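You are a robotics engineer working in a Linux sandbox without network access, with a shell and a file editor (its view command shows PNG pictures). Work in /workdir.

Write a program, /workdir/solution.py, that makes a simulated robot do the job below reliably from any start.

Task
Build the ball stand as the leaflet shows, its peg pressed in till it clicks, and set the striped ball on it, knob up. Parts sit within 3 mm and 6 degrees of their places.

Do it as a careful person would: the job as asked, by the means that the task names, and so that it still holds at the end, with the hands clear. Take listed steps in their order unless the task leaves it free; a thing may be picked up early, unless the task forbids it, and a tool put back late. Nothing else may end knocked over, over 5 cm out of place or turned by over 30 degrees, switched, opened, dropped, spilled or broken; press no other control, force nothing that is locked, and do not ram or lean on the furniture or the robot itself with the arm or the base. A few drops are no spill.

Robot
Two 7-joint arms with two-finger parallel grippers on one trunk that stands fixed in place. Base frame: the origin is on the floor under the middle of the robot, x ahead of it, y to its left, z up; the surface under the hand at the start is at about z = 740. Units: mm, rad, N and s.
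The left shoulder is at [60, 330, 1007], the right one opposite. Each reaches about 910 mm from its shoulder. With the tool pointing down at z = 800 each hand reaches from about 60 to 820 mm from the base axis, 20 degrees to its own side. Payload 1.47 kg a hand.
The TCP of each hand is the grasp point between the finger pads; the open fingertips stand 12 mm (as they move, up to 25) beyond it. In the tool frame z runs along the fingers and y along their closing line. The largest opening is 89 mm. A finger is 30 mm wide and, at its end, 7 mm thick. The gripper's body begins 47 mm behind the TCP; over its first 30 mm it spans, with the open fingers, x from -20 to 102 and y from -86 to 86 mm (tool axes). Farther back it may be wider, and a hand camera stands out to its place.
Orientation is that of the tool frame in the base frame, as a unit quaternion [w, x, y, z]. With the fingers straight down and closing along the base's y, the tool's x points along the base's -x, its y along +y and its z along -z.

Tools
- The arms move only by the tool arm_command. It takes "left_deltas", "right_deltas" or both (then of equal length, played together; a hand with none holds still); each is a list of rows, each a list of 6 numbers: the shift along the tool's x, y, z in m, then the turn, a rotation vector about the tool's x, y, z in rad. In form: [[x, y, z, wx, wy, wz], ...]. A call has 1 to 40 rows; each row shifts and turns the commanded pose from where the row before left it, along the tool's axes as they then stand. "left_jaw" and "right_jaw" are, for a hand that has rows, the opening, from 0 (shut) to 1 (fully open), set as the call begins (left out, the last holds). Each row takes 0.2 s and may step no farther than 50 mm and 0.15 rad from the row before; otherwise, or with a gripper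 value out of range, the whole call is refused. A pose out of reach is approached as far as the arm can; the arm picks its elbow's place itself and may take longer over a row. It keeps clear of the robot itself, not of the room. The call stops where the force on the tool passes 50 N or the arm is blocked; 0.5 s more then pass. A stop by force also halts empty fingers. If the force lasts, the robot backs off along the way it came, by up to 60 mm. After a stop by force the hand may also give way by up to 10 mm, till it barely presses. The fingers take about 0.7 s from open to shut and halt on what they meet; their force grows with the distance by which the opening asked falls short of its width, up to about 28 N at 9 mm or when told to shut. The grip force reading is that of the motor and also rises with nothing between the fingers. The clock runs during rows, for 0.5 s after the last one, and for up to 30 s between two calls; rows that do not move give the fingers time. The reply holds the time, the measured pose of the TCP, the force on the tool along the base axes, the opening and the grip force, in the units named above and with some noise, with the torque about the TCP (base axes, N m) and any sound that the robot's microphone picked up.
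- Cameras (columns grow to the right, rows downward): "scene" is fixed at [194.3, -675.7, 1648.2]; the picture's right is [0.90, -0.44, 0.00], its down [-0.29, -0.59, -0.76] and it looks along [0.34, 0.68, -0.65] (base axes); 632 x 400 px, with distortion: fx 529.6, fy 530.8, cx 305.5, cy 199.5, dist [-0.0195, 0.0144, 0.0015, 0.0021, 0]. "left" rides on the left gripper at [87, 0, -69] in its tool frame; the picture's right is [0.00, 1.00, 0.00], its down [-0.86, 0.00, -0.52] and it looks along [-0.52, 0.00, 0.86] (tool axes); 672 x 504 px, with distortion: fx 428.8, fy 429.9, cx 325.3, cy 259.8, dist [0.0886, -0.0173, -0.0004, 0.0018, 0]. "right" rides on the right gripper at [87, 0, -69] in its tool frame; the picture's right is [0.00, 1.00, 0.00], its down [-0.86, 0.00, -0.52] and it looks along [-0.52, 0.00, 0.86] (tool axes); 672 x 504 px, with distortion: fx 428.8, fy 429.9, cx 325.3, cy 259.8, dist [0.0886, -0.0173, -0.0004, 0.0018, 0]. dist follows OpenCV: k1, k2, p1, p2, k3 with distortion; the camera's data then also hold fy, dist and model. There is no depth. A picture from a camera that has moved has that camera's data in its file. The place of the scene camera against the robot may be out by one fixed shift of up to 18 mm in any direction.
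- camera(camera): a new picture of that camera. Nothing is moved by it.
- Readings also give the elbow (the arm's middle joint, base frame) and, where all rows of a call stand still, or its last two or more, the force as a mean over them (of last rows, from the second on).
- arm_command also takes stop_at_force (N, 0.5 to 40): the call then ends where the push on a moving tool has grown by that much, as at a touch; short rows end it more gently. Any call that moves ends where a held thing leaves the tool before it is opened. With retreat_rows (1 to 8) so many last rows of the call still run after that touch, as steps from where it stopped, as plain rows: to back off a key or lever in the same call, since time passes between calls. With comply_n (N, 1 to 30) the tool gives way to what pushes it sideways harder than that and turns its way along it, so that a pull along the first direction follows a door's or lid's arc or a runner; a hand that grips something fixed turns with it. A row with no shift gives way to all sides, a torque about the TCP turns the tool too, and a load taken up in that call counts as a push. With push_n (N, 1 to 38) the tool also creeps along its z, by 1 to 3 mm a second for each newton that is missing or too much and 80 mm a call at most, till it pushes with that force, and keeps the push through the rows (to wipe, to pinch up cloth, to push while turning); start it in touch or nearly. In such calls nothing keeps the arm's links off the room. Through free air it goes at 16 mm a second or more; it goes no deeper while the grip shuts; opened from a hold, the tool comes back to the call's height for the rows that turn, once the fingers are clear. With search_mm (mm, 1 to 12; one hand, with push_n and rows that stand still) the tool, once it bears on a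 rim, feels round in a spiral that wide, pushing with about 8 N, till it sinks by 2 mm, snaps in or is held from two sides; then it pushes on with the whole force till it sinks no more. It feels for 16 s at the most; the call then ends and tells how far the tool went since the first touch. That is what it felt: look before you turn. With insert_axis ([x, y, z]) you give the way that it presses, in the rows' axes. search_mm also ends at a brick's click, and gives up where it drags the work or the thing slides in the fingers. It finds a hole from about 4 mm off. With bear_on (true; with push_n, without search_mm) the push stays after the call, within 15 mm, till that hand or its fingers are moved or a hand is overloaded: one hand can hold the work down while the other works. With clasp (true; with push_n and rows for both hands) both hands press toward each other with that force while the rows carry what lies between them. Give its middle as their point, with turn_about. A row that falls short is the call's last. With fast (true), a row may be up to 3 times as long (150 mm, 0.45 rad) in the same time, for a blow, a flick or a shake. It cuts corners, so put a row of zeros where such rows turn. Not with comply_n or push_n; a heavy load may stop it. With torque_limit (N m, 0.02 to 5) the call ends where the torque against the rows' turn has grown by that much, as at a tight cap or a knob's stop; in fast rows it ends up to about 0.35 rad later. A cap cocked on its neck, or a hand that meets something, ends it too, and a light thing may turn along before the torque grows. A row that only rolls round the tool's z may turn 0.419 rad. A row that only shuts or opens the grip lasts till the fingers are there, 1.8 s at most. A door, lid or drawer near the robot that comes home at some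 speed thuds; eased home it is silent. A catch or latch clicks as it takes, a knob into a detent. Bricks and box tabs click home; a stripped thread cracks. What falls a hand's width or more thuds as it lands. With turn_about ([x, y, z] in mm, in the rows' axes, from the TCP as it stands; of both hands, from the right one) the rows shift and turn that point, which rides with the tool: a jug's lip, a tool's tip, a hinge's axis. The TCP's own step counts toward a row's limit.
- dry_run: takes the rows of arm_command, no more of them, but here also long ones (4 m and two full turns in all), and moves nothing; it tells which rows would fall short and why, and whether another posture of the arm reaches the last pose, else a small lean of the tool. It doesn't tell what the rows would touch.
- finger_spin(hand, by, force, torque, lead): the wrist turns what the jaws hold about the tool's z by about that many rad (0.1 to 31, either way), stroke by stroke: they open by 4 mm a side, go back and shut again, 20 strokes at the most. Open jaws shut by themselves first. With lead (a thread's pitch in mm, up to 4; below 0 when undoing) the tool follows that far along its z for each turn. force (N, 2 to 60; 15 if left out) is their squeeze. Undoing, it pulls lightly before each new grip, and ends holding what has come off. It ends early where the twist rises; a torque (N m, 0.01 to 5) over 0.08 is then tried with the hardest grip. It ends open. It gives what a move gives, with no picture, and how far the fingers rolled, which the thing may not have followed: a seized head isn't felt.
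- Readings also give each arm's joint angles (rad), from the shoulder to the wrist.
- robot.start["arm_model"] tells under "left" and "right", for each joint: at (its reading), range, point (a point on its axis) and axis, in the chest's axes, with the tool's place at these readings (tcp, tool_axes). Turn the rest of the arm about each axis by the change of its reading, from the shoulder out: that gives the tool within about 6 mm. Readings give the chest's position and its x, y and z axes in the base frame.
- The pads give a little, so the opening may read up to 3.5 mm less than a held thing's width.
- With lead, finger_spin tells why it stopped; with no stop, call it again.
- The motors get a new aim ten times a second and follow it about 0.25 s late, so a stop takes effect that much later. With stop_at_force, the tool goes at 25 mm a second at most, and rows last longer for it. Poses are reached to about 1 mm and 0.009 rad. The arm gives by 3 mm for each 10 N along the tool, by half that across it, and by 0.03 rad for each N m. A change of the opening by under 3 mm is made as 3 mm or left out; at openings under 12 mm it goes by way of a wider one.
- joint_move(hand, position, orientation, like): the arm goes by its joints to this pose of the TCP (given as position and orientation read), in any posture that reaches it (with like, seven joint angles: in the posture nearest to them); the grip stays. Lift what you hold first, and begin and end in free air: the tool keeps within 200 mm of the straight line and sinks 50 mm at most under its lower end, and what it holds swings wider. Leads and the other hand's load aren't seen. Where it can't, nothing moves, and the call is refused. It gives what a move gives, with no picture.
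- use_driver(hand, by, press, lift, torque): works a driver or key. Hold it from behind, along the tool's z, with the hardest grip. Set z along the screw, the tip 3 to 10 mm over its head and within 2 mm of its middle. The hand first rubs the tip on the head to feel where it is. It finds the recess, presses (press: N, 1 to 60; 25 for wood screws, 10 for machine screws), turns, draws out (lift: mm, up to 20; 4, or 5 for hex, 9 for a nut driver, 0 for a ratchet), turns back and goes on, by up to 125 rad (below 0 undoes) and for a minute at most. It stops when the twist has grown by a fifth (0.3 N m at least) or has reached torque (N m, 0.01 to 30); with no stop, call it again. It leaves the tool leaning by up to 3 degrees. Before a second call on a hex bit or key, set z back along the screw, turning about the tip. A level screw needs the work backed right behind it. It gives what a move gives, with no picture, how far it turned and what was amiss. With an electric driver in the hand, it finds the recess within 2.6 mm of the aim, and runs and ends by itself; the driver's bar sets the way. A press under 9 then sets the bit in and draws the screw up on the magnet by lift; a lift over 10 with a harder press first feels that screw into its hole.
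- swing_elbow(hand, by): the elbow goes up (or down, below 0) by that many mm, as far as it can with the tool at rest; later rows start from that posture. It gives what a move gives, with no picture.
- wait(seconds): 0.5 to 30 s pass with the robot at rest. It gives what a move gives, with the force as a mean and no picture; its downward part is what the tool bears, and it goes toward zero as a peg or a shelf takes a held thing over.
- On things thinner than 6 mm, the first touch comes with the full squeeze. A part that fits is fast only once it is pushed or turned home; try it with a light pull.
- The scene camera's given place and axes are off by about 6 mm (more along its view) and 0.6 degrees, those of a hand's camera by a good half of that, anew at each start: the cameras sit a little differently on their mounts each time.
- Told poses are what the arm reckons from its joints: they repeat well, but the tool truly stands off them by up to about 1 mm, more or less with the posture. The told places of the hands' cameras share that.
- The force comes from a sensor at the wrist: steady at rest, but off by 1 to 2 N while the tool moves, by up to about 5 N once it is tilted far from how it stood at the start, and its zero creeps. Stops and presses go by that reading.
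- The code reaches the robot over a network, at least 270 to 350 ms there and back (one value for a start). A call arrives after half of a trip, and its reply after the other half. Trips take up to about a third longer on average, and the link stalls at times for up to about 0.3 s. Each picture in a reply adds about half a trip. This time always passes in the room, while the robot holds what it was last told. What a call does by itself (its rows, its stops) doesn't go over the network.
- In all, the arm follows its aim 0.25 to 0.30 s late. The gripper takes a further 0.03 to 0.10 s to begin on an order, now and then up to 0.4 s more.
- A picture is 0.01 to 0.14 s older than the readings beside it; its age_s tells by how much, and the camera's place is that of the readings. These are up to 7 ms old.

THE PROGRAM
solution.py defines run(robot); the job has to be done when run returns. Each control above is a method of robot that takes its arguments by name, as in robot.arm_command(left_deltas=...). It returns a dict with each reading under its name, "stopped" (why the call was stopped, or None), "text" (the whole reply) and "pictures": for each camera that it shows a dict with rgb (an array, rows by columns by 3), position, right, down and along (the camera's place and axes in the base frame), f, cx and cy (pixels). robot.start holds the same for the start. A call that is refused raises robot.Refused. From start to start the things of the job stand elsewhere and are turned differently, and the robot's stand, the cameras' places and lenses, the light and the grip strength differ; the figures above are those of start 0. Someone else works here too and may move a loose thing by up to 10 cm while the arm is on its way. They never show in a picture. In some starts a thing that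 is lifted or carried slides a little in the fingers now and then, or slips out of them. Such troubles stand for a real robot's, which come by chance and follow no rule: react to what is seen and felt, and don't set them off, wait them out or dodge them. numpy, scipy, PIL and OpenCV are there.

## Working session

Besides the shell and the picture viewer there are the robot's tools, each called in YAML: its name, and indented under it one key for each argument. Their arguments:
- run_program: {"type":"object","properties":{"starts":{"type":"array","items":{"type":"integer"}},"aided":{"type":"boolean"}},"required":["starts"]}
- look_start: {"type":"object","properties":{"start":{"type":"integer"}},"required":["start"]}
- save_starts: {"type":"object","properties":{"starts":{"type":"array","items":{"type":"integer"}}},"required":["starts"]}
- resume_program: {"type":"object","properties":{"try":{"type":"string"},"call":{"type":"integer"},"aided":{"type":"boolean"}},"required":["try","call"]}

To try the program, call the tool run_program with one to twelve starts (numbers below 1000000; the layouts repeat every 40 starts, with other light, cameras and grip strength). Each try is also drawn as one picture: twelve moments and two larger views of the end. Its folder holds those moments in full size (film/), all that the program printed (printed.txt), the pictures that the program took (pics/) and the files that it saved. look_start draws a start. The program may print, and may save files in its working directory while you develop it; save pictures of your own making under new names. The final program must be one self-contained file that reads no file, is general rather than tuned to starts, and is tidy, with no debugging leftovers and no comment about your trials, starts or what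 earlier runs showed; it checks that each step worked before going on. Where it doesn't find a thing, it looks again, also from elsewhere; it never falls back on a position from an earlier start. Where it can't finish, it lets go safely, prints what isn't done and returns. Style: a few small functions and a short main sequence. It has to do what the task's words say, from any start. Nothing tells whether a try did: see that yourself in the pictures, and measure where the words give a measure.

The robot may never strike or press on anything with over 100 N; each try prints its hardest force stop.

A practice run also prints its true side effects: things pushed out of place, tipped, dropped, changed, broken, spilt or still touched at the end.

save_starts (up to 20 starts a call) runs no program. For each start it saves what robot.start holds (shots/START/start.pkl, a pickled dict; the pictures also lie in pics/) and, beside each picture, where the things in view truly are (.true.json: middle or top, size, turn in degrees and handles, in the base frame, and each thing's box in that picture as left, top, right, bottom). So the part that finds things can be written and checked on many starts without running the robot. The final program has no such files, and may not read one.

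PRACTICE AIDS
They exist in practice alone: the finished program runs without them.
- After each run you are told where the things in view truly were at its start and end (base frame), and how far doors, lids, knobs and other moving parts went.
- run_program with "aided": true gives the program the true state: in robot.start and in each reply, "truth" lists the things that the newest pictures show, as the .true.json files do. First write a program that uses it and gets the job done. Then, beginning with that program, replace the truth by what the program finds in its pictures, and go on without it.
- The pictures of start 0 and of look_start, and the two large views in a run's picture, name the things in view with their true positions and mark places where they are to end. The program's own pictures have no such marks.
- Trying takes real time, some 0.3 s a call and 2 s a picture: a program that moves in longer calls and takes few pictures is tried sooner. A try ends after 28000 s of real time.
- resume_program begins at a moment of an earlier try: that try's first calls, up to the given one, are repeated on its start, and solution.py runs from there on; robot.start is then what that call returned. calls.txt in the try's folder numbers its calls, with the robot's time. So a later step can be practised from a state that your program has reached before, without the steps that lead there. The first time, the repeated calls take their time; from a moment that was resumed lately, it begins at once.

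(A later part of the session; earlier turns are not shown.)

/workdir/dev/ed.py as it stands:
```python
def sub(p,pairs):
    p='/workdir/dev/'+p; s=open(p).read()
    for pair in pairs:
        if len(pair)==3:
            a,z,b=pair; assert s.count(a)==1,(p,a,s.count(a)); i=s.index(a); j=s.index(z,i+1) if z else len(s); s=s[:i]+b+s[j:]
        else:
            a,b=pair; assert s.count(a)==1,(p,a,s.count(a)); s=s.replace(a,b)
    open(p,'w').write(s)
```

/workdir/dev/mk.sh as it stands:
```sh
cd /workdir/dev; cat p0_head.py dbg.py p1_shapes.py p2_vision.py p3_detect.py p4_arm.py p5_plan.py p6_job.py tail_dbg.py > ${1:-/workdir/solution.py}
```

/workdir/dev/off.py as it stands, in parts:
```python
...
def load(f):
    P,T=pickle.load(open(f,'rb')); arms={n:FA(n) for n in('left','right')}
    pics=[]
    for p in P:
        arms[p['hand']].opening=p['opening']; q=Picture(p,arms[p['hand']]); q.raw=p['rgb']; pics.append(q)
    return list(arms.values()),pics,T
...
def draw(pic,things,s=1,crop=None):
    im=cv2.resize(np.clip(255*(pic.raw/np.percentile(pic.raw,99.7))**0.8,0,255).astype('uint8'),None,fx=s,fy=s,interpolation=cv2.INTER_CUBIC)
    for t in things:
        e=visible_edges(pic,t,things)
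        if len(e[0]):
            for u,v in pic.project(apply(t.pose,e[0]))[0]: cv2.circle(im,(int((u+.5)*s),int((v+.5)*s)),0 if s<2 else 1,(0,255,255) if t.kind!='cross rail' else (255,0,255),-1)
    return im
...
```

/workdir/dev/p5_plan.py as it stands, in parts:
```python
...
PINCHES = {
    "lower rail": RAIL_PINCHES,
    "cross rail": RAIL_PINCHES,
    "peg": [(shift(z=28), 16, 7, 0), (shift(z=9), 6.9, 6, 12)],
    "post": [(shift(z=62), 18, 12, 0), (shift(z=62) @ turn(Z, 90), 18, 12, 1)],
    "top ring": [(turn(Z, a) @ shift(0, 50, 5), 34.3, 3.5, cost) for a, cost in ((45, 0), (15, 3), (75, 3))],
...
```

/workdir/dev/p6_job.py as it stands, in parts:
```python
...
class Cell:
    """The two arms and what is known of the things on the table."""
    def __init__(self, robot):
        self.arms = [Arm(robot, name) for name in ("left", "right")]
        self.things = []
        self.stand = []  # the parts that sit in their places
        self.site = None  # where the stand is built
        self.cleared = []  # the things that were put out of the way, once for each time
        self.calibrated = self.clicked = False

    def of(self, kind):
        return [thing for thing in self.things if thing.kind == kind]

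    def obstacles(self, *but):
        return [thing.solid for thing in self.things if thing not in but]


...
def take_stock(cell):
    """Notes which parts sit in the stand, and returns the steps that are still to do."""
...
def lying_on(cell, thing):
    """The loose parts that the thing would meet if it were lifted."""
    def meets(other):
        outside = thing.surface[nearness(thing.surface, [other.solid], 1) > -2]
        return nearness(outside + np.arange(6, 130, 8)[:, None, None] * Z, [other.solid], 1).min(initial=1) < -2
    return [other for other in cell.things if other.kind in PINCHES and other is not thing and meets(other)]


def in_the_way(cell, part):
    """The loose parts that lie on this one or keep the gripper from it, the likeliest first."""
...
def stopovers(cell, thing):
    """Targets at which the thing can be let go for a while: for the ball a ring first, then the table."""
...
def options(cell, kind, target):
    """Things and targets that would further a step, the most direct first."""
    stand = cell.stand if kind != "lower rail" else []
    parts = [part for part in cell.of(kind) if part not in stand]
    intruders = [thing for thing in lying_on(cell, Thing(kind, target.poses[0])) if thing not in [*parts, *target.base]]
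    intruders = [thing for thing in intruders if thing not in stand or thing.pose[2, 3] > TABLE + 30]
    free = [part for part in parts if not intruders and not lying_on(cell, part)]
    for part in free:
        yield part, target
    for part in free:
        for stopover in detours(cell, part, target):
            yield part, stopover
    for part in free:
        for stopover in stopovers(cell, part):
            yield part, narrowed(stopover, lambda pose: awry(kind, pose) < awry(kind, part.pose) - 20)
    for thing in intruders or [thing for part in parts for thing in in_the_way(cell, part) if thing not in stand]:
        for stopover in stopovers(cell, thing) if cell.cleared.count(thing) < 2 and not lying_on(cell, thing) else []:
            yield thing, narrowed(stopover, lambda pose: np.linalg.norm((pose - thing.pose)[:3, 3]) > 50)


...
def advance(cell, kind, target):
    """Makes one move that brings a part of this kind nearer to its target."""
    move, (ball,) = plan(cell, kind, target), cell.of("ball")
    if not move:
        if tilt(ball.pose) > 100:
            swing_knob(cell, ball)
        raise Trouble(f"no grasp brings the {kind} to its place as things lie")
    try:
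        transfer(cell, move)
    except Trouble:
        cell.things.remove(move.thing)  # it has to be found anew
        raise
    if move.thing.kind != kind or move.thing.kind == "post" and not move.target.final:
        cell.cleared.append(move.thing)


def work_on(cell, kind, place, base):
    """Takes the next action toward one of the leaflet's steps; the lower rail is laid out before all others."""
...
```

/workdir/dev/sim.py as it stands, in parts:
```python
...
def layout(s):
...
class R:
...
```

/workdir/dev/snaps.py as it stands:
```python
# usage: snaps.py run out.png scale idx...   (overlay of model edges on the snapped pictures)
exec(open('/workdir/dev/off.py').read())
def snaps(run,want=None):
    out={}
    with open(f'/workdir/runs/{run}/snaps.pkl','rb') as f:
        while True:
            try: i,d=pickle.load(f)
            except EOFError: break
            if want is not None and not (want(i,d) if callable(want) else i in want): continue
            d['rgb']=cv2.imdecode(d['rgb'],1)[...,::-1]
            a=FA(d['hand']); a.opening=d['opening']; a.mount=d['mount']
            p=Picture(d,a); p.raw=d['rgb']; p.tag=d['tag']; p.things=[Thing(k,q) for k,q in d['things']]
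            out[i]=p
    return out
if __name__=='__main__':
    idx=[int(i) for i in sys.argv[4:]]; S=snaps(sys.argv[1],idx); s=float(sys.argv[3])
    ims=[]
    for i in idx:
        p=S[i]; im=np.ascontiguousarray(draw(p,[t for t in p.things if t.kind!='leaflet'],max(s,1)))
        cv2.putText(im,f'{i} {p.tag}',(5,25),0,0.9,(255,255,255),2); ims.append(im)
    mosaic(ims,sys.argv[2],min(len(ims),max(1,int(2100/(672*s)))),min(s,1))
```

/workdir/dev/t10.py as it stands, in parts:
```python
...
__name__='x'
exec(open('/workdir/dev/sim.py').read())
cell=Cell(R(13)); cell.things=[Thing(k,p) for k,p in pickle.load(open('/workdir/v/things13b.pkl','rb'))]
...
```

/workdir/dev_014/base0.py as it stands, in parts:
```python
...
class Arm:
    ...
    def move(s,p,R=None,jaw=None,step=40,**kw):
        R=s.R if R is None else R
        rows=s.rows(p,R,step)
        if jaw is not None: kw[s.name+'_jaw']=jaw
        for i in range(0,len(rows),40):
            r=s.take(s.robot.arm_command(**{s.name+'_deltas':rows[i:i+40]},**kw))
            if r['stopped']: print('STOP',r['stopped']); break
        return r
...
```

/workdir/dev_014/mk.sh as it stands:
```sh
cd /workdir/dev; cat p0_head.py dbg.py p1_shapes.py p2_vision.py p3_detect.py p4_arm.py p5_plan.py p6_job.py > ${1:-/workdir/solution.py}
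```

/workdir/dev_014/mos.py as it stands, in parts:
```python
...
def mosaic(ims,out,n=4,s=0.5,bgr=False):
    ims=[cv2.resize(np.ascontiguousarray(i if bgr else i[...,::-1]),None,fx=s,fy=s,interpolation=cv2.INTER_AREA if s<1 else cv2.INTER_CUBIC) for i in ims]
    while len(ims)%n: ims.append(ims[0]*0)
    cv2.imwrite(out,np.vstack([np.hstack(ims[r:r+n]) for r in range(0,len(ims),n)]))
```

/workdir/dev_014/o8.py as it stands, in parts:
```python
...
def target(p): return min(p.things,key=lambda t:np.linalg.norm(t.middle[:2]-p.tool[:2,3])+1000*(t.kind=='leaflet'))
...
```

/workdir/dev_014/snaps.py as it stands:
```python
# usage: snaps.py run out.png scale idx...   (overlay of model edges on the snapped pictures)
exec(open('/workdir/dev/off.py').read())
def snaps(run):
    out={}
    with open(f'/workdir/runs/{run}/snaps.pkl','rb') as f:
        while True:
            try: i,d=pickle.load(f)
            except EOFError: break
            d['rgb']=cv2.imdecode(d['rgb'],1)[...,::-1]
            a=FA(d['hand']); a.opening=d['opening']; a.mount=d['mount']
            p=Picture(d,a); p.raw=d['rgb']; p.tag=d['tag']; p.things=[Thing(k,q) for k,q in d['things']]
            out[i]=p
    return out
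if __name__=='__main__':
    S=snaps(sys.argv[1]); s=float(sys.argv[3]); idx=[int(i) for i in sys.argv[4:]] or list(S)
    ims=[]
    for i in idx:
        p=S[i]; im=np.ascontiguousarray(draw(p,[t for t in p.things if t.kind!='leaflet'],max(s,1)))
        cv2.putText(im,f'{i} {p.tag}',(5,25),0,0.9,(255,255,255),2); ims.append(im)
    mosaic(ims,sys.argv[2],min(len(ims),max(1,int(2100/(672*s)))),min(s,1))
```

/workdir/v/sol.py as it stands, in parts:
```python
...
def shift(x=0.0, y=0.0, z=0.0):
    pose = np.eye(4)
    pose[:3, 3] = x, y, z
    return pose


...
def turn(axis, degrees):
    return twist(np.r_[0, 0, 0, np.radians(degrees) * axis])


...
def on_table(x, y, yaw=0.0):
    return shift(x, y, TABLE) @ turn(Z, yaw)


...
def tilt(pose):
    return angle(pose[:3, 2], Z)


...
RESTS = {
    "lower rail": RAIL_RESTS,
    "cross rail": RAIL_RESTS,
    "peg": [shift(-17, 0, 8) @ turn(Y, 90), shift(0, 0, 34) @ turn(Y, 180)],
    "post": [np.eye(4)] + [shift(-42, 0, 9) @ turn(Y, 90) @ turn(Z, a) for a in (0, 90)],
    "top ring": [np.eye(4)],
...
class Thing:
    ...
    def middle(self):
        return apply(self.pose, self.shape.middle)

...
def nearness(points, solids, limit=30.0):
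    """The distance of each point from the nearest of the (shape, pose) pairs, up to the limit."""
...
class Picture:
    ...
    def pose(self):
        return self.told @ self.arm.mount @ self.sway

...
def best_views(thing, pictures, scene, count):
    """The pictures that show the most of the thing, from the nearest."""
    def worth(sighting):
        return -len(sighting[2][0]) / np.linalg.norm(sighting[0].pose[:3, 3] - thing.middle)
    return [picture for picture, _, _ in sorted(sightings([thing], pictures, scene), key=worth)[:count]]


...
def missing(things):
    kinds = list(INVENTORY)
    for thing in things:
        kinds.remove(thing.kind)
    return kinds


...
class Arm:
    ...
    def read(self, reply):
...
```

run_program:
  starts: [62,90,66,68,69,70,72,79]
  aided: true

```text
start 62: the program ran to its end; ended at 799 s after 354 calls; force stops 0; side effects: none; picture: runs/022_start62/film.png
truly, at the start (base frame, mm): lower rail middle [620.0, -94.0, 752.0], turned 1.0 degrees; cross rail middle [661.0, 116.0, 752.0], turned -170.0 degrees; slotted post middle [536.0, 156.0, 782.0], turned 30.0 degrees; slotted post middle [706.0, 234.0, 782.0], turned -89.0 degrees; slotted post middle [618.0, 187.0, 782.0], turned -78.0 degrees; slotted post middle [526.0, 227.0, 782.0], turned -35.0 degrees; top ring middle [737.0, -231.0, 745.0], turned 138.0 degrees; striped ball middle [534.0, -13.0, 801.0], turned 180.0 degrees; locking peg middle [631.0, -46.0, 748.0], turned 133.0 degrees; peg block middle [525.0, -155.0, 752.0], turned -90.0 degrees; cork ring middle [575.0, -315.0, 747.0], turned -90.0 degrees
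truly, at the end (base frame, mm): lower rail middle [381.0, 111.0, 752.0], turned 45.0 degrees; cross rail middle [382.0, 111.0, 752.0], turned -45.0 degrees; slotted post middle [420.0, 150.0, 782.0], turned 45.0 degrees; slotted post middle [343.0, 149.0, 782.0], turned -45.0 degrees; top ring middle [382.0, 112.0, 819.0], turned 45.0 degrees; striped ball middle [382.0, 112.0, 869.0], turned 180.0 degrees; cork ring middle [575.0, -315.0, 747.0], turned -90.0 degrees; peg block middle [525.0, -155.0, 752.0], turned -90.0 degrees
The stand is built and the ball sits on it.

start 90: the program ran to its end; ended at 1040 s after 454 calls; force stops 0; side effects: none; picture: runs/022_start90/film.png
truly, at the start (base frame, mm): lower rail middle [520.0, 206.0, 752.0], turned -28.0 degrees; cross rail middle [548.0, 69.0, 752.0], turned -83.0 degrees; slotted post middle [717.0, 172.0, 782.0], turned 15.0 degrees; slotted post middle [504.0, 306.0, 782.0], turned -81.0 degrees; slotted post middle [629.0, 124.0, 782.0], turned -120.0 degrees; slotted post middle [678.0, 257.0, 782.0], turned 3.0 degrees; top ring middle [802.0, -61.0, 745.0], turned -1.0 degrees; striped ball middle [707.0, -135.0, 801.0], turned -162.0 degrees; locking peg middle [466.0, -8.0, 748.0], turned -6.0 degrees; peg block middle [575.0, -105.0, 752.0], turned -90.0 degrees; cork ring middle [625.0, -265.0, 747.0], turned -90.0 degrees
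truly, at the end (base frame, mm): lower rail middle [400.0, 142.0, 752.0], turned 37.0 degrees; cross rail middle [400.0, 142.0, 752.0], turned -53.0 degrees; slotted post middle [368.0, 185.0, 782.0], turned -53.0 degrees; slotted post middle [432.0, 99.0, 782.0], turned -53.0 degrees; slotted post middle [356.0, 110.0, 782.0], turned -143.0 degrees; slotted post middle [442.0, 174.0, 782.0], turned 37.0 degrees; top ring middle [400.0, 142.0, 819.0], turned 37.0 degrees; striped ball middle [400.0, 142.0, 869.0], turned -175.0 degrees; cork ring middle [625.0, -265.0, 747.0], turned -90.0 degrees
Setback: the lower rail slipped out of the fingers.
Setback: the lower rail slipped out of the fingers.
Setback: the peg slipped out of the fingers.
The stand is built and the ball sits on it.

start 66: the program ran to its end; ended at 1569 s after 650 calls; force stops 0; side effects: none; picture: runs/022_start66/film.png
truly, at the start (base frame, mm): lower rail middle [555.0, 59.0, 752.0], turned 87.0 degrees; cross rail middle [455.0, 85.0, 752.0], turned -87.0 degrees; slotted post middle [599.0, 170.0, 782.0], turned 23.0 degrees; slotted post middle [458.0, 234.0, 782.0], turned -84.0 degrees; slotted post middle [582.0, 222.0, 782.0], turned -96.0 degrees; slotted post middle [581.0, 294.0, 782.0], turned 34.0 degrees; top ring middle [744.0, -64.0, 745.0], turned -178.0 degrees; striped ball middle [597.0, -283.0, 809.0], turned -61.0 degrees; locking peg middle [624.0, -448.0, 748.0], turned 20.0 degrees; peg block middle [525.0, -155.0, 752.0], turned -90.0 degrees; cork ring middle [597.0, -283.0, 747.0], turned -61.0 degrees; leaflet middle [779.0, 244.0, 873.0], turned -96.0 degrees
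truly, at the end (base frame, mm): lower rail middle [384.0, -269.0, 752.0], turned -46.0 degrees; cross rail middle [384.0, -269.0, 752.0], turned -136.0 degrees; slotted post middle [501.0, -104.0, 749.0], turned -31.0 degrees; slotted post middle [346.0, -307.0, 782.0], turned -136.0 degrees; slotted post middle [346.0, -231.0, 782.0], turned -46.0 degrees; slotted post middle [421.0, -308.0, 782.0], turned -46.0 degrees; top ring middle [744.0, -64.0, 745.0], turned -178.0 degrees; locking peg middle [384.0, -269.0, 762.0], turned -35.0 degrees; peg block middle [526.0, -155.0, 752.0], turned -90.0 degrees
Setback: the post slipped out of the fingers.
Setback: the post slipped out of the fingers.
Setback: no grasp brings the post to its place as things lie.
Setback: no grasp brings the post to its place as things lie.
Setback: no grasp brings the post to its place as things lie.
Setback: no grasp brings the post to its place as things lie.
Setback: no grasp brings the post to its place as things lie.
Setback: no grasp brings the post to its place as things lie.
Setback: no grasp brings the post to its place as things lie.
Setback: no grasp brings the post to its place as things lie.
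Setback: no grasp brings the post to its place as things lie.
Not done: post, top ring, ball

start 68: the program ran to its end; ended at 742 s after 330 calls; force stops 0; side effects: none; picture: runs/022_start68/film.png
truly, at the start (base frame, mm): lower rail middle [545.0, 235.0, 752.0], turned -88.0 degrees; cross rail middle [617.0, 43.0, 752.0], turned -101.0 degrees; slotted post middle [503.0, 120.0, 782.0], turned -37.0 degrees; slotted post middle [642.0, 172.0, 782.0], turned -87.0 degrees; slotted post middle [745.0, 93.0, 782.0], turned -94.0 degrees; slotted post middle [592.0, 198.0, 782.0], turned -20.0 degrees; top ring middle [758.0, -181.0, 745.0], turned 0.0 degrees; striped ball middle [734.0, -329.0, 801.0], turned -87.0 degrees; locking peg middle [715.0, -13.0, 748.0], turned 147.0 degrees; peg block middle [575.0, -155.0, 752.0], turned -90.0 degrees; cork ring middle [625.0, -315.0, 747.0], turned -90.0 degrees
truly, at the end (base frame, mm): lower rail middle [443.0, -31.0, 752.0], turned -46.0 degrees; cross rail middle [443.0, -31.0, 752.0], turned 44.0 degrees; slotted post middle [482.0, 6.0, 782.0], turned 44.0 degrees; slotted post middle [480.0, -70.0, 782.0], turned -45.0 degrees; top ring middle [444.0, -31.0, 819.0], turned 44.0 degrees; striped ball middle [444.0, -31.0, 869.0], turned -87.0 degrees; locking peg middle [443.0, -31.0, 762.0], turned -138.0 degrees; cork ring middle [625.0, -315.0, 747.0], turned -90.0 degrees
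Setback: the peg is not where it should be.
The stand is built and the ball sits on it.

start 69: the program ran to its end; ended at 780 s after 374 calls; force stops 0; side effects: none; picture: runs/022_start69/film.png
truly, at the start (base frame, mm): lower rail middle [701.0, -49.0, 752.0], turned 171.0 degrees; cross rail middle [444.0, 83.0, 752.0], turned 31.0 degrees; slotted post middle [524.0, 184.0, 782.0], turned -29.0 degrees; slotted post middle [547.0, 242.0, 782.0], turned -52.0 degrees; slotted post middle [542.0, 109.0, 782.0], turned -78.0 degrees; slotted post middle [598.0, 175.0, 782.0], turned 3.0 degrees; top ring middle [733.0, -186.0, 745.0], turned 108.0 degrees; striped ball middle [388.0, -259.0, 801.0], turned 86.0 degrees; locking peg middle [647.0, 37.0, 748.0], turned 10.0 degrees; peg block middle [525.0, -155.0, 752.0], turned -90.0 degrees; cork ring middle [575.0, -315.0, 747.0], turned -90.0 degrees
truly, at the end (base frame, mm): lower rail middle [384.0, 254.0, 752.0], turned -135.0 degrees; cross rail middle [385.0, 254.0, 752.0], turned 135.0 degrees; slotted post middle [422.0, 292.0, 782.0], turned 45.0 degrees; slotted post middle [423.0, 215.0, 782.0], turned -45.0 degrees; slotted post middle [347.0, 292.0, 782.0], turned -45.0 degrees; top ring middle [385.0, 254.0, 819.0], turned 135.0 degrees; striped ball middle [385.0, 254.0, 869.0], turned 146.0 degrees; cork ring middle [575.0, -315.0, 747.0], turned -90.0 degrees; peg block middle [525.0, -155.0, 752.0], turned -90.0 degrees
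Setback: the peg is not where it should be.
The stand is built and the ball sits on it.

start 70: the program ran to its end; ended at 825 s after 363 calls; force stops 0; side effects: none; picture: runs/022_start70/film.png
truly, at the start (base frame, mm): lower rail middle [574.0, 42.0, 752.0], turned -160.0 degrees; cross rail middle [620.0, 356.0, 752.0], turned -7.0 degrees; slotted post middle [553.0, 125.0, 782.0], turned 22.0 degrees; slotted post middle [528.0, 177.0, 782.0], turned -100.0 degrees; slotted post middle [645.0, 140.0, 782.0], turned -114.0 degrees; slotted post middle [716.0, 211.0, 782.0], turned -11.0 degrees; top ring middle [782.0, -57.0, 745.0], turned -29.0 degrees; striped ball middle [746.0, -282.0, 809.0], turned -102.0 degrees; locking peg middle [603.0, -166.0, 748.0], turned 26.0 degrees; peg block middle [575.0, -105.0, 752.0], turned -90.0 degrees; cork ring middle [746.0, -282.0, 747.0], turned -102.0 degrees
truly, at the end (base frame, mm): lower rail middle [432.0, 8.0, 752.0], turned -136.0 degrees; cross rail middle [431.0, 8.0, 752.0], turned -46.0 degrees; slotted post middle [470.0, 46.0, 782.0], turned 44.0 degrees; slotted post middle [394.0, 47.0, 782.0], turned -46.0 degrees; slotted post middle [393.0, -30.0, 782.0], turned 45.0 degrees; slotted post middle [469.0, -30.0, 782.0], turned -45.0 degrees; top ring middle [432.0, 8.0, 819.0], turned -46.0 degrees; striped ball middle [432.0, 9.0, 869.0], turned -147.0 degrees
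Setback: the lower rail is not where it should be.
The stand is built and the ball sits on it.

start 72: the program ran to its end; ended at 1119 s after 486 calls; force stops 0; side effects: none; picture: runs/022_start72/film.png
truly, at the start (base frame, mm): lower rail middle [596.0, 120.0, 752.0], turned -117.0 degrees; cross rail middle [502.0, 180.0, 752.0], turned -103.0 degrees; slotted post middle [694.0, 256.0, 782.0], turned -11.0 degrees; slotted post middle [575.0, 331.0, 782.0], turned -115.0 degrees; slotted post middle [669.0, 177.0, 782.0], turned -68.0 degrees; slotted post middle [688.0, 341.0, 782.0], turned -12.0 degrees; top ring middle [700.0, -57.0, 745.0], turned 109.0 degrees; striped ball middle [440.0, -190.0, 809.0], turned -60.0 degrees; locking peg middle [576.0, 228.0, 748.0], turned -43.0 degrees; peg block middle [525.0, -55.0, 752.0], turned -90.0 degrees; cork ring middle [440.0, -190.0, 747.0], turned -60.0 degrees
truly, at the end (base frame, mm): lower rail middle [381.0, 19.0, 752.0], turned -134.0 degrees; cross rail middle [381.0, 19.0, 752.0], turned -44.0 degrees; slotted post middle [419.0, 58.0, 782.0], turned 46.0 degrees; slotted post middle [342.0, 56.0, 782.0], turned -44.0 degrees; top ring middle [382.0, 19.0, 819.0], turned 136.0 degrees; striped ball middle [382.0, 19.0, 869.0], turned -30.0 degrees; locking peg middle [381.0, 19.0, 762.0], turned 95.0 degrees; cork ring middle [440.0, -190.0, 747.0], turned -60.0 degrees
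Setback: the cross rail is not where it should be.
Setback: the peg is not where it should be.
Setback: the post slipped out of the fingers.
The stand is built and the ball sits on it.

start 79: the program ran to its end; ended at 674 s after 318 calls; force stops 0; side effects: none; picture: runs/022_start79/film.png
truly, at the start (base frame, mm): lower rail middle [415.0, -11.0, 752.0], turned -159.0 degrees; cross rail middle [556.0, -63.0, 752.0], turned -95.0 degrees; slotted post middle [567.0, 138.0, 782.0], turned -24.0 degrees; slotted post middle [583.0, 217.0, 782.0], turned -59.0 degrees; slotted post middle [627.0, 12.0, 782.0], turned -93.0 degrees; slotted post middle [607.0, 172.0, 782.0], turned 37.0 degrees; top ring middle [818.0, -204.0, 745.0], turned 68.0 degrees; striped ball middle [652.0, -155.0, 801.0], turned -86.0 degrees; locking peg middle [620.0, -63.0, 748.0], turned -65.0 degrees; peg block middle [525.0, -205.0, 752.0], turned -90.0 degrees; cork ring middle [575.0, -365.0, 747.0], turned -90.0 degrees; leaflet middle [818.0, 221.0, 873.0], turned -101.0 degrees
truly, at the end (base frame, mm): lower rail middle [402.0, -1.0, 752.0], turned 135.0 degrees; cross rail middle [402.0, -1.0, 752.0], turned 45.0 degrees; slotted post middle [440.0, 36.0, 782.0], turned 45.0 degrees; slotted post middle [363.0, -39.0, 782.0], turned -135.0 degrees; slotted post middle [364.0, 37.0, 782.0], turned -45.0 degrees; slotted post middle [440.0, -39.0, 782.0], turned -45.0 degrees; top ring middle [402.0, -1.0, 819.0], turned 135.0 degrees; striped ball middle [402.0, -1.0, 869.0], turned -72.0 degrees; peg block middle [525.0, -205.0, 752.0], turned -90.0 degrees
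The stand is built and the ball sits on it.
```

```bash
cd /workdir/runs/022_start66; grep "MOVE\|TROUBLE\|SEAT\|SWING\|dry" log.txt | cut -c1-170 | head -60; grep THING log.txt | tail -12 | cut -c1-150; grep "  call" log.txt | grep -v "open 8[89]" | tail -22 | cut -c1-170; cd /workdir/dev; python - <<'E'
exec(open('/workdir/dev/snaps.py').read().split("if __name__")[0])
import pickle
last=None
with open('/workdir/runs/022_start66/snaps.pkl','rb') as f:
    while True:
        try: i,d=pickle.load(f); last=i
        except EOFError: break
S=snaps('022_start66',range(last-15,last+1)); pics=list(S.values()); sc=pics[-1].things
pickle.dump([(x.kind,x.pose) for x in sc],open('/workdir/v/s66.pkl','wb'))
t=[x for x in sc if x.kind=='post' and tilt(x.pose)>45][0]
v=best_views(t,pics,sc,3)
mosaic([draw(p,[x for x in sc if x.kind!='leaflet'],1) for p in v],'/workdir/v/m.png',3,1)
E
```

```text
 301 MOVE lower rail right final cost 0.0 [554.  59. 740.] tilt 0 lean 0 -> [ 380. -270.  740.] tilt 0 lean 0
 345 SEAT lower rail 0 -0.19 [ 0.35  0.    0.18 -0.12  0.13  0.09]
 355 MOVE cross rail right final cost 2.2 [455.  85. 740.] tilt 0 lean 10 -> [ 380. -270.  740.] tilt 0 lean 10
 386 SEAT cross rail 0 -0.21 [ 0.83  0.11  0.06 -0.1   0.08  0.23]
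 415 MOVE peg right stop cost 1.4 [ 607. -454.  748.] tilt 90 lean 0 -> [462. -12. 748.] tilt 90 lean 0
 447 SEAT peg 0 0.15 [-0.28  0.36 -0.15  0.14  0.47  0.36]
 460 MOVE peg right final cost 15.8 [462. -11. 748.] tilt 90 lean 50 -> [ 381. -270.  754.] tilt 0 lean 40
 497 SEAT peg 0 -1.9 [ 1.75 -0.34  1.    0.08  0.01 -0.15]
 531 MOVE post left final cost 0.0 [582. 222. 740.] tilt 0 lean 0 -> [ 344. -231.  740.] tilt 0 lean 0
 569 SEAT post 0 0.03 [ 0.   -0.9  -0.02  0.22  0.06 -0.05]
 577 MOVE post left final cost 2.8 [581. 295. 740.] tilt 0 lean 20 -> [ 421. -308.  740.] tilt 0 lean 20
 612 SEAT post 0 -0.18 [ 0.1  -0.03  0.23 -0.11 -0.09 -0.08]
 622 MOVE post left final cost 3.0 [457. 234. 740.] tilt 0 lean 10 -> [ 344. -307.  740.] tilt 0 lean 10
 659 SEAT post 0 0.75 [-0.37 -0.54 -0.83  0.29 -0.37  0.07]
 669 MOVE post left final cost 1.7 [598. 170. 740.] tilt 0 lean 0 -> [ 422. -232.  740.] tilt 0 lean 0
 689 TROUBLE the post slipped out of the fingers
 830 MOVE post right stop cost 22.4 [ 456. -181.  773.] tilt 90 lean 30 -> [450.   0. 740.] tilt 0 lean 60
 859 TROUBLE the post slipped out of the fingers
 969 MOVE ball right stop cost 0.0 [ 597. -283.  796.] tilt 0 lean 0 -> [400.  50. 788.] tilt 0 lean 0
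1017 SEAT ball 0 0.27 [ 0.1   0.24 -0.27  0.34 -0.01 -0.18]
1034 MOVE ball right stop cost 0.0 [400.  51. 788.] tilt 0 lean 0 -> [ 597. -283.  796.] tilt 0 lean 0
1071 SEAT ball 0 0.43 [-0.11 -0.6  -0.44 -0.44  0.42  0.08]
1086 TROUBLE no grasp brings the post to its place as things lie
1180 TROUBLE no grasp brings the post to its place as things lie
1285 TROUBLE no grasp brings the post to its place as things lie
1392 TROUBLE no grasp brings the post to its place as things lie
1494 TROUBLE no grasp brings the post to its place as things lie
1595 TROUBLE no grasp brings the post to its place as things lie
1696 TROUBLE no grasp brings the post to its place as things lie
1794 TROUBLE no grasp brings the post to its place as things lie
1890 TROUBLE no grasp brings the post to its place as things lie
1882 THING leaflet [683.32 252.55 740.  ] yaw -5.4 tilt 27.0  | vs truth [-28.1   2.2  -0.9] yaw 0.6 tilt 27.0/0.0
1882 THING ball [ 597.2  -282.91  795.38] yaw 0.0 tilt 1.5  | vs truth [-0.1  0.4 -0.6] yaw -29.0 tilt 1.5/1.0
1882 THING top ring [743.92 -63.95 740.05] yaw 2.2 tilt 0.0  | vs truth [-0.1  0.   0.1] yaw 0.2 tilt 0.0/0.0
1882 THING lower rail [ 384.04 -269.09  740.03] yaw 134.2 tilt 0.0  | vs truth [ 0.  -0.1  0. ] yaw 0.2 tilt 0.0/0.0
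1882 THING cross rail [ 383.89 -269.06  740.04] yaw -135.8 tilt 0.0  | vs truth [-0.1 -0.1  0. ] yaw 0.2 tilt 0.0/0.0
1882 THING block [ 525.18 -155.17  740.04] yaw 0.1 tilt 0.0  | vs truth [-0.8 -0.2  0. ] yaw 0.1 tilt 0.0/0.0
1882 THING cork ring [ 597.41 -283.08  740.01] yaw -1.5 tilt 0.0  | vs truth [-0.6 -0.1  0. ] yaw -30.5 tilt 0.0/0.0
1882 THING post [ 346.41 -230.37  740.04] yaw 134.2 tilt 0.0  | vs truth [0.4 0.6 0. ] yaw 0.2 tilt 0.0/0.0
1882 THING post [ 421.68 -307.81  740.02] yaw 134.2 tilt 0.0  | vs truth [0.7 0.2 0. ] yaw 0.2 tilt 0.0/0.0
1882 THING post [ 345.15 -306.69  740.02] yaw -135.8 tilt 0.0  | vs truth [-0.8  0.3  0. ] yaw 0.2 tilt 0.0/0.0
1882 THING peg [ 383.89 -269.06  745.04] yaw -135.8 tilt 0.0  | vs truth [-0.1 -0.1  0.1] yaw -10.8 tilt 0.0/0.0
1882 THING post [522.03 -67.9  749.07] yaw -30.9 tilt 90.0  | vs truth [-0.5  0.   0.1] yaw 0.1 tilt 90.0/90.0
1001   call r 748.3 [ 598.1 -283.1  874.3] err [ 0.2 -0.3 -0.1  0.1 -0.1  0.2] F [0.0, -0.3, -0.1] open 18.0 26.7   
1003   call r 750.1 [ 598.4 -282.7  904.7] err [-0.1 -0.5 -0.5  0.1 -0.1 -0. ] F [0.0, -0.1, -0.6] open 18.0 27.0   
1007   call r 753.8 [400.   48.8 901.3] err [ 0.4  0.7 -0.2  0.3 -0.2 -0.1] F [0.1, -0.5, -0.5] open 18.0 26.5   
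1011   call r 756.6 [399.   49.4 876.5] err [-0.7  0.8 -0.4  0.3 -0.  -0.2] F [0.2, -0.3, -0.2] open 18.0 26.6 15  
1014   call r 758.4 [400.4  49.7 872.3] err [ 0.3 -0.2 -0.2  0.3 -0.  -0.2] F [-0.1, -0.3, -0.4] open 18.0 27.1 15  
1015   call r 759.7 [399.6  49.5 868.8] err [-0.3  0.4 -0.2  0.3 -0.  -0.2] F [0.0, -0.4, -0.4] open 18.0 26.9 15  
1017   call r 761.3 [400.   49.4 866.4] err [ 0.1  0.2 -9.6  0.3 -0.  -0.2] F [-0.2, -0.6, 0.5] open 18.0 26.9 4 stopped in row 4 (right hand): touch 
1018   call r 763.3 [400.   49.5 866.5] err [-0.1 -0.1 -0.1  0.2  0.  -0.2] F [0.0, -0.3, 0.0] open 33.1 0.1   
1020   call r 764.9 [400.   48.7 946.2] err [ 0.2 -0.3  0.3  0.1 -0.   0. ] F [0.0, -0.4, -0.3] open 33.1 0.0   
1042   call r 784.1 [398.6  50.4 942.3] err [-0.7  0.3  3.7 -0.3  0.2 -0.2] F [0.0, -0.6, 0.0] open 33.7 0.1   
1046   call r 786.9 [399.5  49.9 910.9] err [-0.2  0.7 -0.2 -0.4  0.2 -0.1] F [0.0, -0.5, 0.0] open 34.0 0.1 8  
1049   call r 790.0 [400.3  49.8 872.2] err [ 0.5  0.2 -0.2 -0.3  0.3 -0.1] F [0.0, -0.3, 0.1] open 33.7 0.2 8  
1049   call r 791.3 [400.4  49.7 865.6] err [ 0.6  0.3  0.4 -0.3  0.3 -0.1] F [-0.1, -0.5, -0.1] open 33.7 0.2 8  
1053   call r 794.1 [400.6  49.9 865.7] err [ 0.4  0.1  0.2 -0.3  0.3 -0.1] F [0.1, -0.5, 0.0] open 18.0 26.6   
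1055   call r 795.9 [400.6  50.5 896.1] err [-0.2 -0.5 -0.4 -0.2  0.4 -0.1] F [0.0, -0.4, -0.5] open 18.0 26.7   
1060   call r 800.0 [ 597.7 -283.7  911.1] err [ 0.4  0.1 -2.8 -0.3  0.5  0. ] F [0.0, -0.2, -0.3] open 18.0 27.1   
1064   call r 802.8 [ 597.1 -282.9  883.1] err [-0.2  0.   0.2 -0.4  0.4 -0.1] F [0.0, -0.5, -0.2] open 18.0 27.3 15  
1068   call r 804.7 [ 597.  -282.8  879.5] err [-0.3  0.1 -0.2 -0.4  0.4 -0. ] F [0.0, -0.5, -0.2] open 18.0 27.5 15  
1069   call r 805.9 [ 597.4 -282.9  875.8] err [-0.  -0.2 -0.  -0.4  0.4 -0. ] F [-0.1, -0.3, -0.3] open 18.0 26.8 15  
1071   call r 807.4 [ 597.7 -282.6  873.7] err [-0.1 -0.6 -9.9 -0.4  0.4  0.1] F [-0.1, -0.4, 0.0] open 18.0 26.5 4 stopped in row 3 (right hand): touch 
1072   call r 809.4 [ 597.6 -282.6  873.7] err [-0.   0.1  0.  -0.4  0.4 -0. ] F [0.0, -0.4, 0.0] open 33.1 0.2   
1073   call r 811.0 [ 597.8 -280.5  954.8] err [-0.7 -0.2 -1.1  0.1  0.5  0. ] F [-0.1, -0.5, 0.0] open 33.1 0.1   
```

View /workdir/v/m.png

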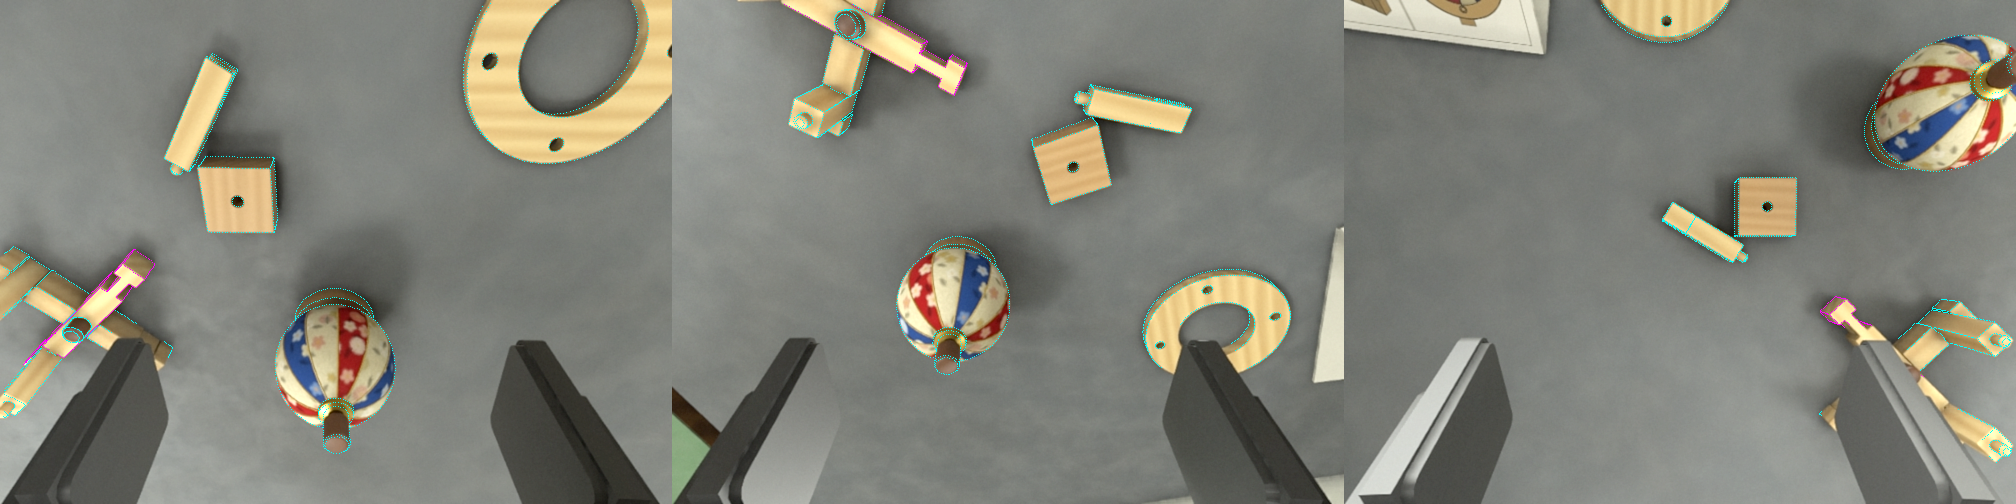

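```bash
cd /workdir/dev; python - <<'E'
from ed import sub
sub('p5_plan.py',[
('''    "post": [(shift(z=62), 18, 12, 0), (shift(z=62) @ turn(Z, 90), 18, 12, 1)],''',
 '''    "post": [(shift(z=z) @ turn(Z, a), 18, 12, cost + a / 90) for z, cost in ((62, 0), (38, 4), (12, 8))
             for a in (0, 90)],'''),
])
sub('p6_job.py',[
('''        self.cleared = []  # the things that were put out of the way, once for each time
''','''        self.shifted = []  # the things that were put down short of the stand, once for each time
'''),
('''    for thing in intruders or [thing for part in parts for thing in in_the_way(cell, part) if thing not in stand]:
        for stopover in stopovers(cell, thing) if cell.cleared.count(thing) < 2 and not lying_on(cell, thing) else []:
''','''    for thing in intruders or [*free, *(t for part in parts for t in in_the_way(cell, part) if t not in stand)]:
        for stopover in stopovers(cell, thing) if cell.shifted.count(thing) < 3 and not lying_on(cell, thing) else []:
'''),
('''    if move.thing.kind != kind or move.thing.kind == "post" and not move.target.final:
        cell.cleared.append(move.thing)
''','''    if not move.target.final:
        cell.shifted.append(move.thing)
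'''),
])
E
cat > simdrop.py <<'E'
# planner on random drop states: python simdrop.py seed count kinds...
import sys
args=sys.argv[1:]; sys.argv=sys.argv[:1]
exec(open('/workdir/dev/sim.py').read().split("if __name__")[0])
rng=np.random.default_rng(int(args[0])); kinds=[a.replace('_',' ') for a in args[2:]]
LAY=[0,1,3,4,5,6,7,10,15,18,19,20,22,25,26,29]
for n in range(int(args[1])):
    s=int(rng.choice(LAY)); kind=kinds[n%len(kinds)]; t0=time.time(); cell=Cell(R(s)); cell.things=layout(s); out=[]
    if any(k in PINCHES for k in missing(cell.things)): continue
    for _ in range(25):
        to_do=take_stock(cell)
        if (kind=='lower rail') or to_do[0][0]==kind and cell.site is not None and (kind!='post' or len(to_do)<=3+n%3): break
        work_on(cell,*to_do[0])
    part=[t for t in cell.of(kind) if t not in cell.stand or kind=='lower rail'][0]
    while True:
        rests=RESTS[kind][1:] if kind in('post','ball') else RESTS[kind]
        part.pose=on_table(rng.uniform(340,760),rng.uniform(-380,380),rng.uniform(0,360))@rests[rng.integers(len(rests))]
        g=nearness(part.surface,cell.obstacles(part)).min()
        if 0.3<g<4: break
    near=min((t for t in cell.things if t is not part),key=lambda t:nearness(part.surface,[t.solid]).min())
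    desc='%d %s at %s tilt %d by %s%s'%(s,kind,part.middle[:2].round(),round(tilt(part.pose)),near.kind,'*'*(near in cell.stand))
    state=[(t.kind,t.pose.copy()) for t in cell.things]; out=[]; cell.shifted=[]
    try:
        for _ in range(12):
            to_do=take_stock(cell)
            if part in cell.stand and (kind!='lower rail' or out) or not to_do: r='ok'; break
            work_on(cell,*to_do[0])
        else: r='LOOP'
    except Trouble as e: r='FAIL'
    if r!='ok': pickle.dump((s,state,cell.clicked,cell.site),open('/workdir/v/drop_%s_%d.pkl'%(args[0],n),'wb'))
    print(n,r,desc,'%.0fs'%(time.time()-t0),' '.join(out),flush=True)
E
EDIT="cell.things=[Thing(k,p) for k,p in pickle.load(open('/workdir/v/s66.pkl','rb'))]; cell.clicked=True" python sim.py 26; (timeout 540 python simdrop.py 1 40 post > /workdir/v/d1.txt 2>&1 &  sleep 3; timeout 540 python simdrop.py 2 48 peg cross_rail top_ring lower_rail > /workdir/v/d2.txt 2>&1; wait); cat /workdir/v/d1.txt /workdir/v/d2.txt
```

```text
26 ok  14s [ 384. -269.] pl~25 pr0 Rr3 Br0(1>0)
0 ok 10 post at [460. 189.] tilt 90 by lower rail* 60s pl~9 pl~15 pl0
1 ok 4 post at [ 628. -261.] tilt 90 by block 12s pl0 pr~15 pl0
2 ok 0 post at [ 711. -139.] tilt 90 by ball 10s pl0 pl0 Br~0(0>0) pr~4 pl~15 pl0
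3 ok 18 post at [498. -33.] tilt 90 by lower rail* 7s pr~18 pl0
4 ok 7 post at [488. -88.] tilt 90 by block 56s pl0 pl~9 pl~15 pl1
5 ok 29 post at [ 703. -269.] tilt 90 by top ring 20s pl0 pl0 pr~6 pl~16 pl1
6 ok 18 post at [ 455. -119.] tilt 90 by block 5s pr~16 pl0
7 ok 26 post at [ 480. -138.] tilt 90 by block 55s pl3 pl~12 pl~16 pr0
8 ok 15 post at [ 422. -140.] tilt 90 by cross rail* 82s pl0 pl0 pl~15 pl~18 pl0
9 ok 15 post at [ 737. -265.] tilt 90 by top ring 19s Rr~0 pr~15 pl0
10 ok 18 post at [686. -72.] tilt 90 by top ring 7s pl0 pr~17 pl0
11 ok 3 post at [522. 233.] tilt 90 by post 8s pl0 pl0 pl~15 pl0
12 ok 6 post at [628. -53.] tilt 90 by ball 9s Br~1(0>0) pl~15 pl0
13 ok 7 post at [561. -80.] tilt 90 by block 58s pl0 pr~8 pl~16 pl1
14 ok 18 post at [ 605. -223.] tilt 90 by cork ring 32s pl1 pl0 Rr~1 pr~18 pl0
15 ok 5 post at [520.  -8.] tilt 90 by block 54s pl~12 pl~15 pr0
16 ok 18 post at [538. 245.] tilt 90 by post 4s pl0 pl~16 pl0
17 ok 22 post at [ 551. -254.] tilt 90 by cork ring 13s pl0 pl0 pr~20 pl0
18 ok 29 post at [ 421. -301.] tilt 90 by ball 18s Br~0(0>0) pr~3 pl~15 pl1
19 ok 19 post at [502. -95.] tilt 90 by block 7s pl0 pr~19 pl0
0 ok 25 peg at [524. 298.] tilt 90 by post 34s pl~0 gl~1 gr16
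1 ok 25 cross rail at [549. 146.] tilt 180 by post 13s Cl~14 Cr~12 Cr2
2 ok 15 top ring at [599.   5.] tilt 0 by ball 12s Br~1(0>0) Rl0
3 ok 15 lower rail at [464. 115.] tilt 0 by post 1s Ll4
4 ok 3 peg at [518. 121.] tilt 90 by post 48s pl~0 gr~17 gl16
5 ok 6 cross rail at [ 668. -340.] tilt 0 by cork ring 0s Cr2
6 ok 19 top ring at [ 604. -215.] tilt 0 by block 2s Rr0
7 ok 7 lower rail at [638. 139.] tilt 90 by peg 5s Lr~14 Lr12
8 ok 18 peg at [ 611. -235.] tilt 180 by cork ring 16s gr~31 gr18
9 ok 5 cross rail at [729.  60.] tilt 90 by top ring 10s Cl~15 Cl~12 Cl2
10 ok 18 top ring at [ 647. -343.] tilt 0 by cork ring 2s Rr0
11 ok 29 lower rail at [454.   0.] tilt 90 by cross rail 5s Ll~14 Lr12
12 ok 1 peg at [577. 280.] tilt 180 by post 19s gl~28 gl16
13 ok 18 cross rail at [413. -83.] tilt 0 by lower rail* 0s Cr2
14 ok 29 top ring at [ 390. -162.] tilt 0 by ball 8s Br~0(0>0) Rl0
15 ok 18 lower rail at [507. 336.] tilt 180 by cross rail 4s Ll~12 Ll12
16 ok 7 peg at [ 362. -218.] tilt 180 by lower rail* 25s gr~28 gr16
17 ok 22 cross rail at [486. -53.] tilt 0 by block 1s Cr5
18 ok 0 top ring at [ 732. -188.] tilt 0 by ball 2s Br~0(0>0) Rr0
19 ok 1 lower rail at [ 563. -153.] tilt 0 by block 0s Lr1
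20 ok 7 peg at [ 659. -122.] tilt 90 by top ring 13s gr~6 gr16
21 ok 19 cross rail at [667. 228.] tilt 0 by post 3s Cl~0 Cl2
22 ok 25 top ring at [ 487. -245.] tilt 0 by block 2s Rr0
23 ok 22 lower rail at [486. 242.] tilt 90 by post 6s Ll~14 Ll12
24 ok 7 peg at [ 661. -178.] tilt 180 by top ring 21s gr~26 gr16
25 ok 1 cross rail at [505. 258.] tilt 90 by post 9s Cl~14 Cl~12 Cr2
26 ok 6 top ring at [ 660. -378.] tilt 0 by cork ring 7s Rr0
27 ok 25 lower rail at [ 425. -112.] tilt 180 by block 4s Ll~12 Ll12
28 ok 22 peg at [544. 238.] tilt 180 by post 17s gl~28 gr16
29 ok 5 cross rail at [ 663. -279.] tilt 180 by cork ring 9s Cr~12 Cr~13 Cl2
30 ok 7 top ring at [538. 130.] tilt 0 by ball 14s Br~0(0>0) Rl0
31 ok 5 lower rail at [602. -16.] tilt 90 by block 6s Lr~16 Lr12
32 ok 5 peg at [345. -13.] tilt 90 by ball 1s Br~0(0>0) gl17
33 ok 19 cross rail at [584.  96.] tilt 90 by post 16s Cl~17 Cr~13 Cl2
34 ok 1 top ring at [759.  64.] tilt 0 by ball 18s Br~2(0>0) Rl3
35 ok 18 lower rail at [646. -64.] tilt 0 by top ring 0s Lr0
36 ok 3 peg at [471.  22.] tilt 180 by cross rail* 30s gr~29 gr18
37 ok 0 cross rail at [690. 239.] tilt 180 by post 27s Cl~20 Cl~12 Cr2
38 ok 0 top ring at [569. -30.] tilt 0 by cross rail* 3s Rl0
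39 ok 25 lower rail at [557. 367.] tilt 90 by post 5s Ll~14 Ll12
40 FAIL 29 peg at [390. 293.] tilt 90 by lower rail* 42s pl~0 pl~0
41 ok 18 cross rail at [ 574. -150.] tilt 180 by cork ring 57s Cr~16 Cr~12 Cr2
42 ok 10 top ring at [ 533. -312.] tilt 0 by cork ring 11s Rr0
43 ok 4 lower rail at [ 530. -111.] tilt 90 by block 5s Lr~14 Ll12
```

```bash
cd /workdir/runs/022_start66; grep -B3 "TROUBLE the post slipped" log.txt | cut -c1-120; sh /workdir/dev/mk.sh; t=$(grep -B1 "TROUBLE the post slipped" log.txt | grep call | tail -1 | awk '{print $4}'); grep " $t s" calls.txt
```

```text
stopped in row 23 (left hand): the held thing left the tool; the commanded pose is now the measured one
 688   call l 477.8 [ 429.1 -222.8  876.1] err [-0.1 -0.2  0.1  0.2  0.2 -0.1] F [0.0, 0.5, -0.6] open 34.0 0.1   
 689   call l 479.4 [ 428.7 -221.7  955.6] err [-0.1  0.2  0.5 -0.  -0.   0. ] F [-0.1, 0.1, -0.4] open 34.0 0.0   
 689 TROUBLE the post slipped out of the fingers
--
stopped in row 12 (right hand): the held thing left the tool; the commanded pose is now the measured one
 858   call r 617.8 [ 426.5 -132.7  828.1] err [-0.1  0.3  0.  -0.1 -0.1  0. ] F [-0.4, -0.5, -0.2] open 34.0 0.1   
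 859   call r 619.6 [ 381.9 -152.   891.9] err [-0.2 -0.2 -0.2 -0.1 -0.1 -0.1] F [-0.6, -0.6, -0.1] open 34.0 0.1   
 859 TROUBLE the post slipped out of the fingers
278 619.6 s arm_command
```

resume_program:
  try: "022_start66"
  call: 278
  aided: true

```text
start 66: the program ran to its end; ended at 1133 s after 213 calls; force stops 0; side effects: none; picture: runs/023_start66/film.png
truly, at the start (base frame, mm): lower rail middle [555.0, 59.0, 752.0], turned 87.0 degrees; cross rail middle [455.0, 85.0, 752.0], turned -87.0 degrees; slotted post middle [599.0, 170.0, 782.0], turned 23.0 degrees; slotted post middle [458.0, 234.0, 782.0], turned -84.0 degrees; slotted post middle [582.0, 222.0, 782.0], turned -96.0 degrees; slotted post middle [581.0, 294.0, 782.0], turned 34.0 degrees; top ring middle [744.0, -64.0, 745.0], turned -178.0 degrees; striped ball middle [597.0, -283.0, 809.0], turned -61.0 degrees; locking peg middle [624.0, -448.0, 748.0], turned 20.0 degrees; peg block middle [525.0, -155.0, 752.0], turned -90.0 degrees; cork ring middle [597.0, -283.0, 747.0], turned -61.0 degrees; leaflet middle [779.0, 244.0, 873.0], turned -96.0 degrees
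truly, at the end (base frame, mm): lower rail middle [385.0, -269.0, 752.0], turned -46.0 degrees; cross rail middle [385.0, -269.0, 752.0], turned -136.0 degrees; slotted post middle [423.0, -231.0, 782.0], turned 44.0 degrees; slotted post middle [346.0, -307.0, 782.0], turned -136.0 degrees; slotted post middle [347.0, -231.0, 782.0], turned -46.0 degrees; slotted post middle [422.0, -308.0, 782.0], turned -46.0 degrees; top ring middle [386.0, -269.0, 819.0], turned -136.0 degrees; striped ball middle [386.0, -269.0, 869.0], turned -61.0 degrees; peg block middle [526.0, -155.0, 752.0], turned -90.0 degrees
The stand is built and the ball sits on it.
```

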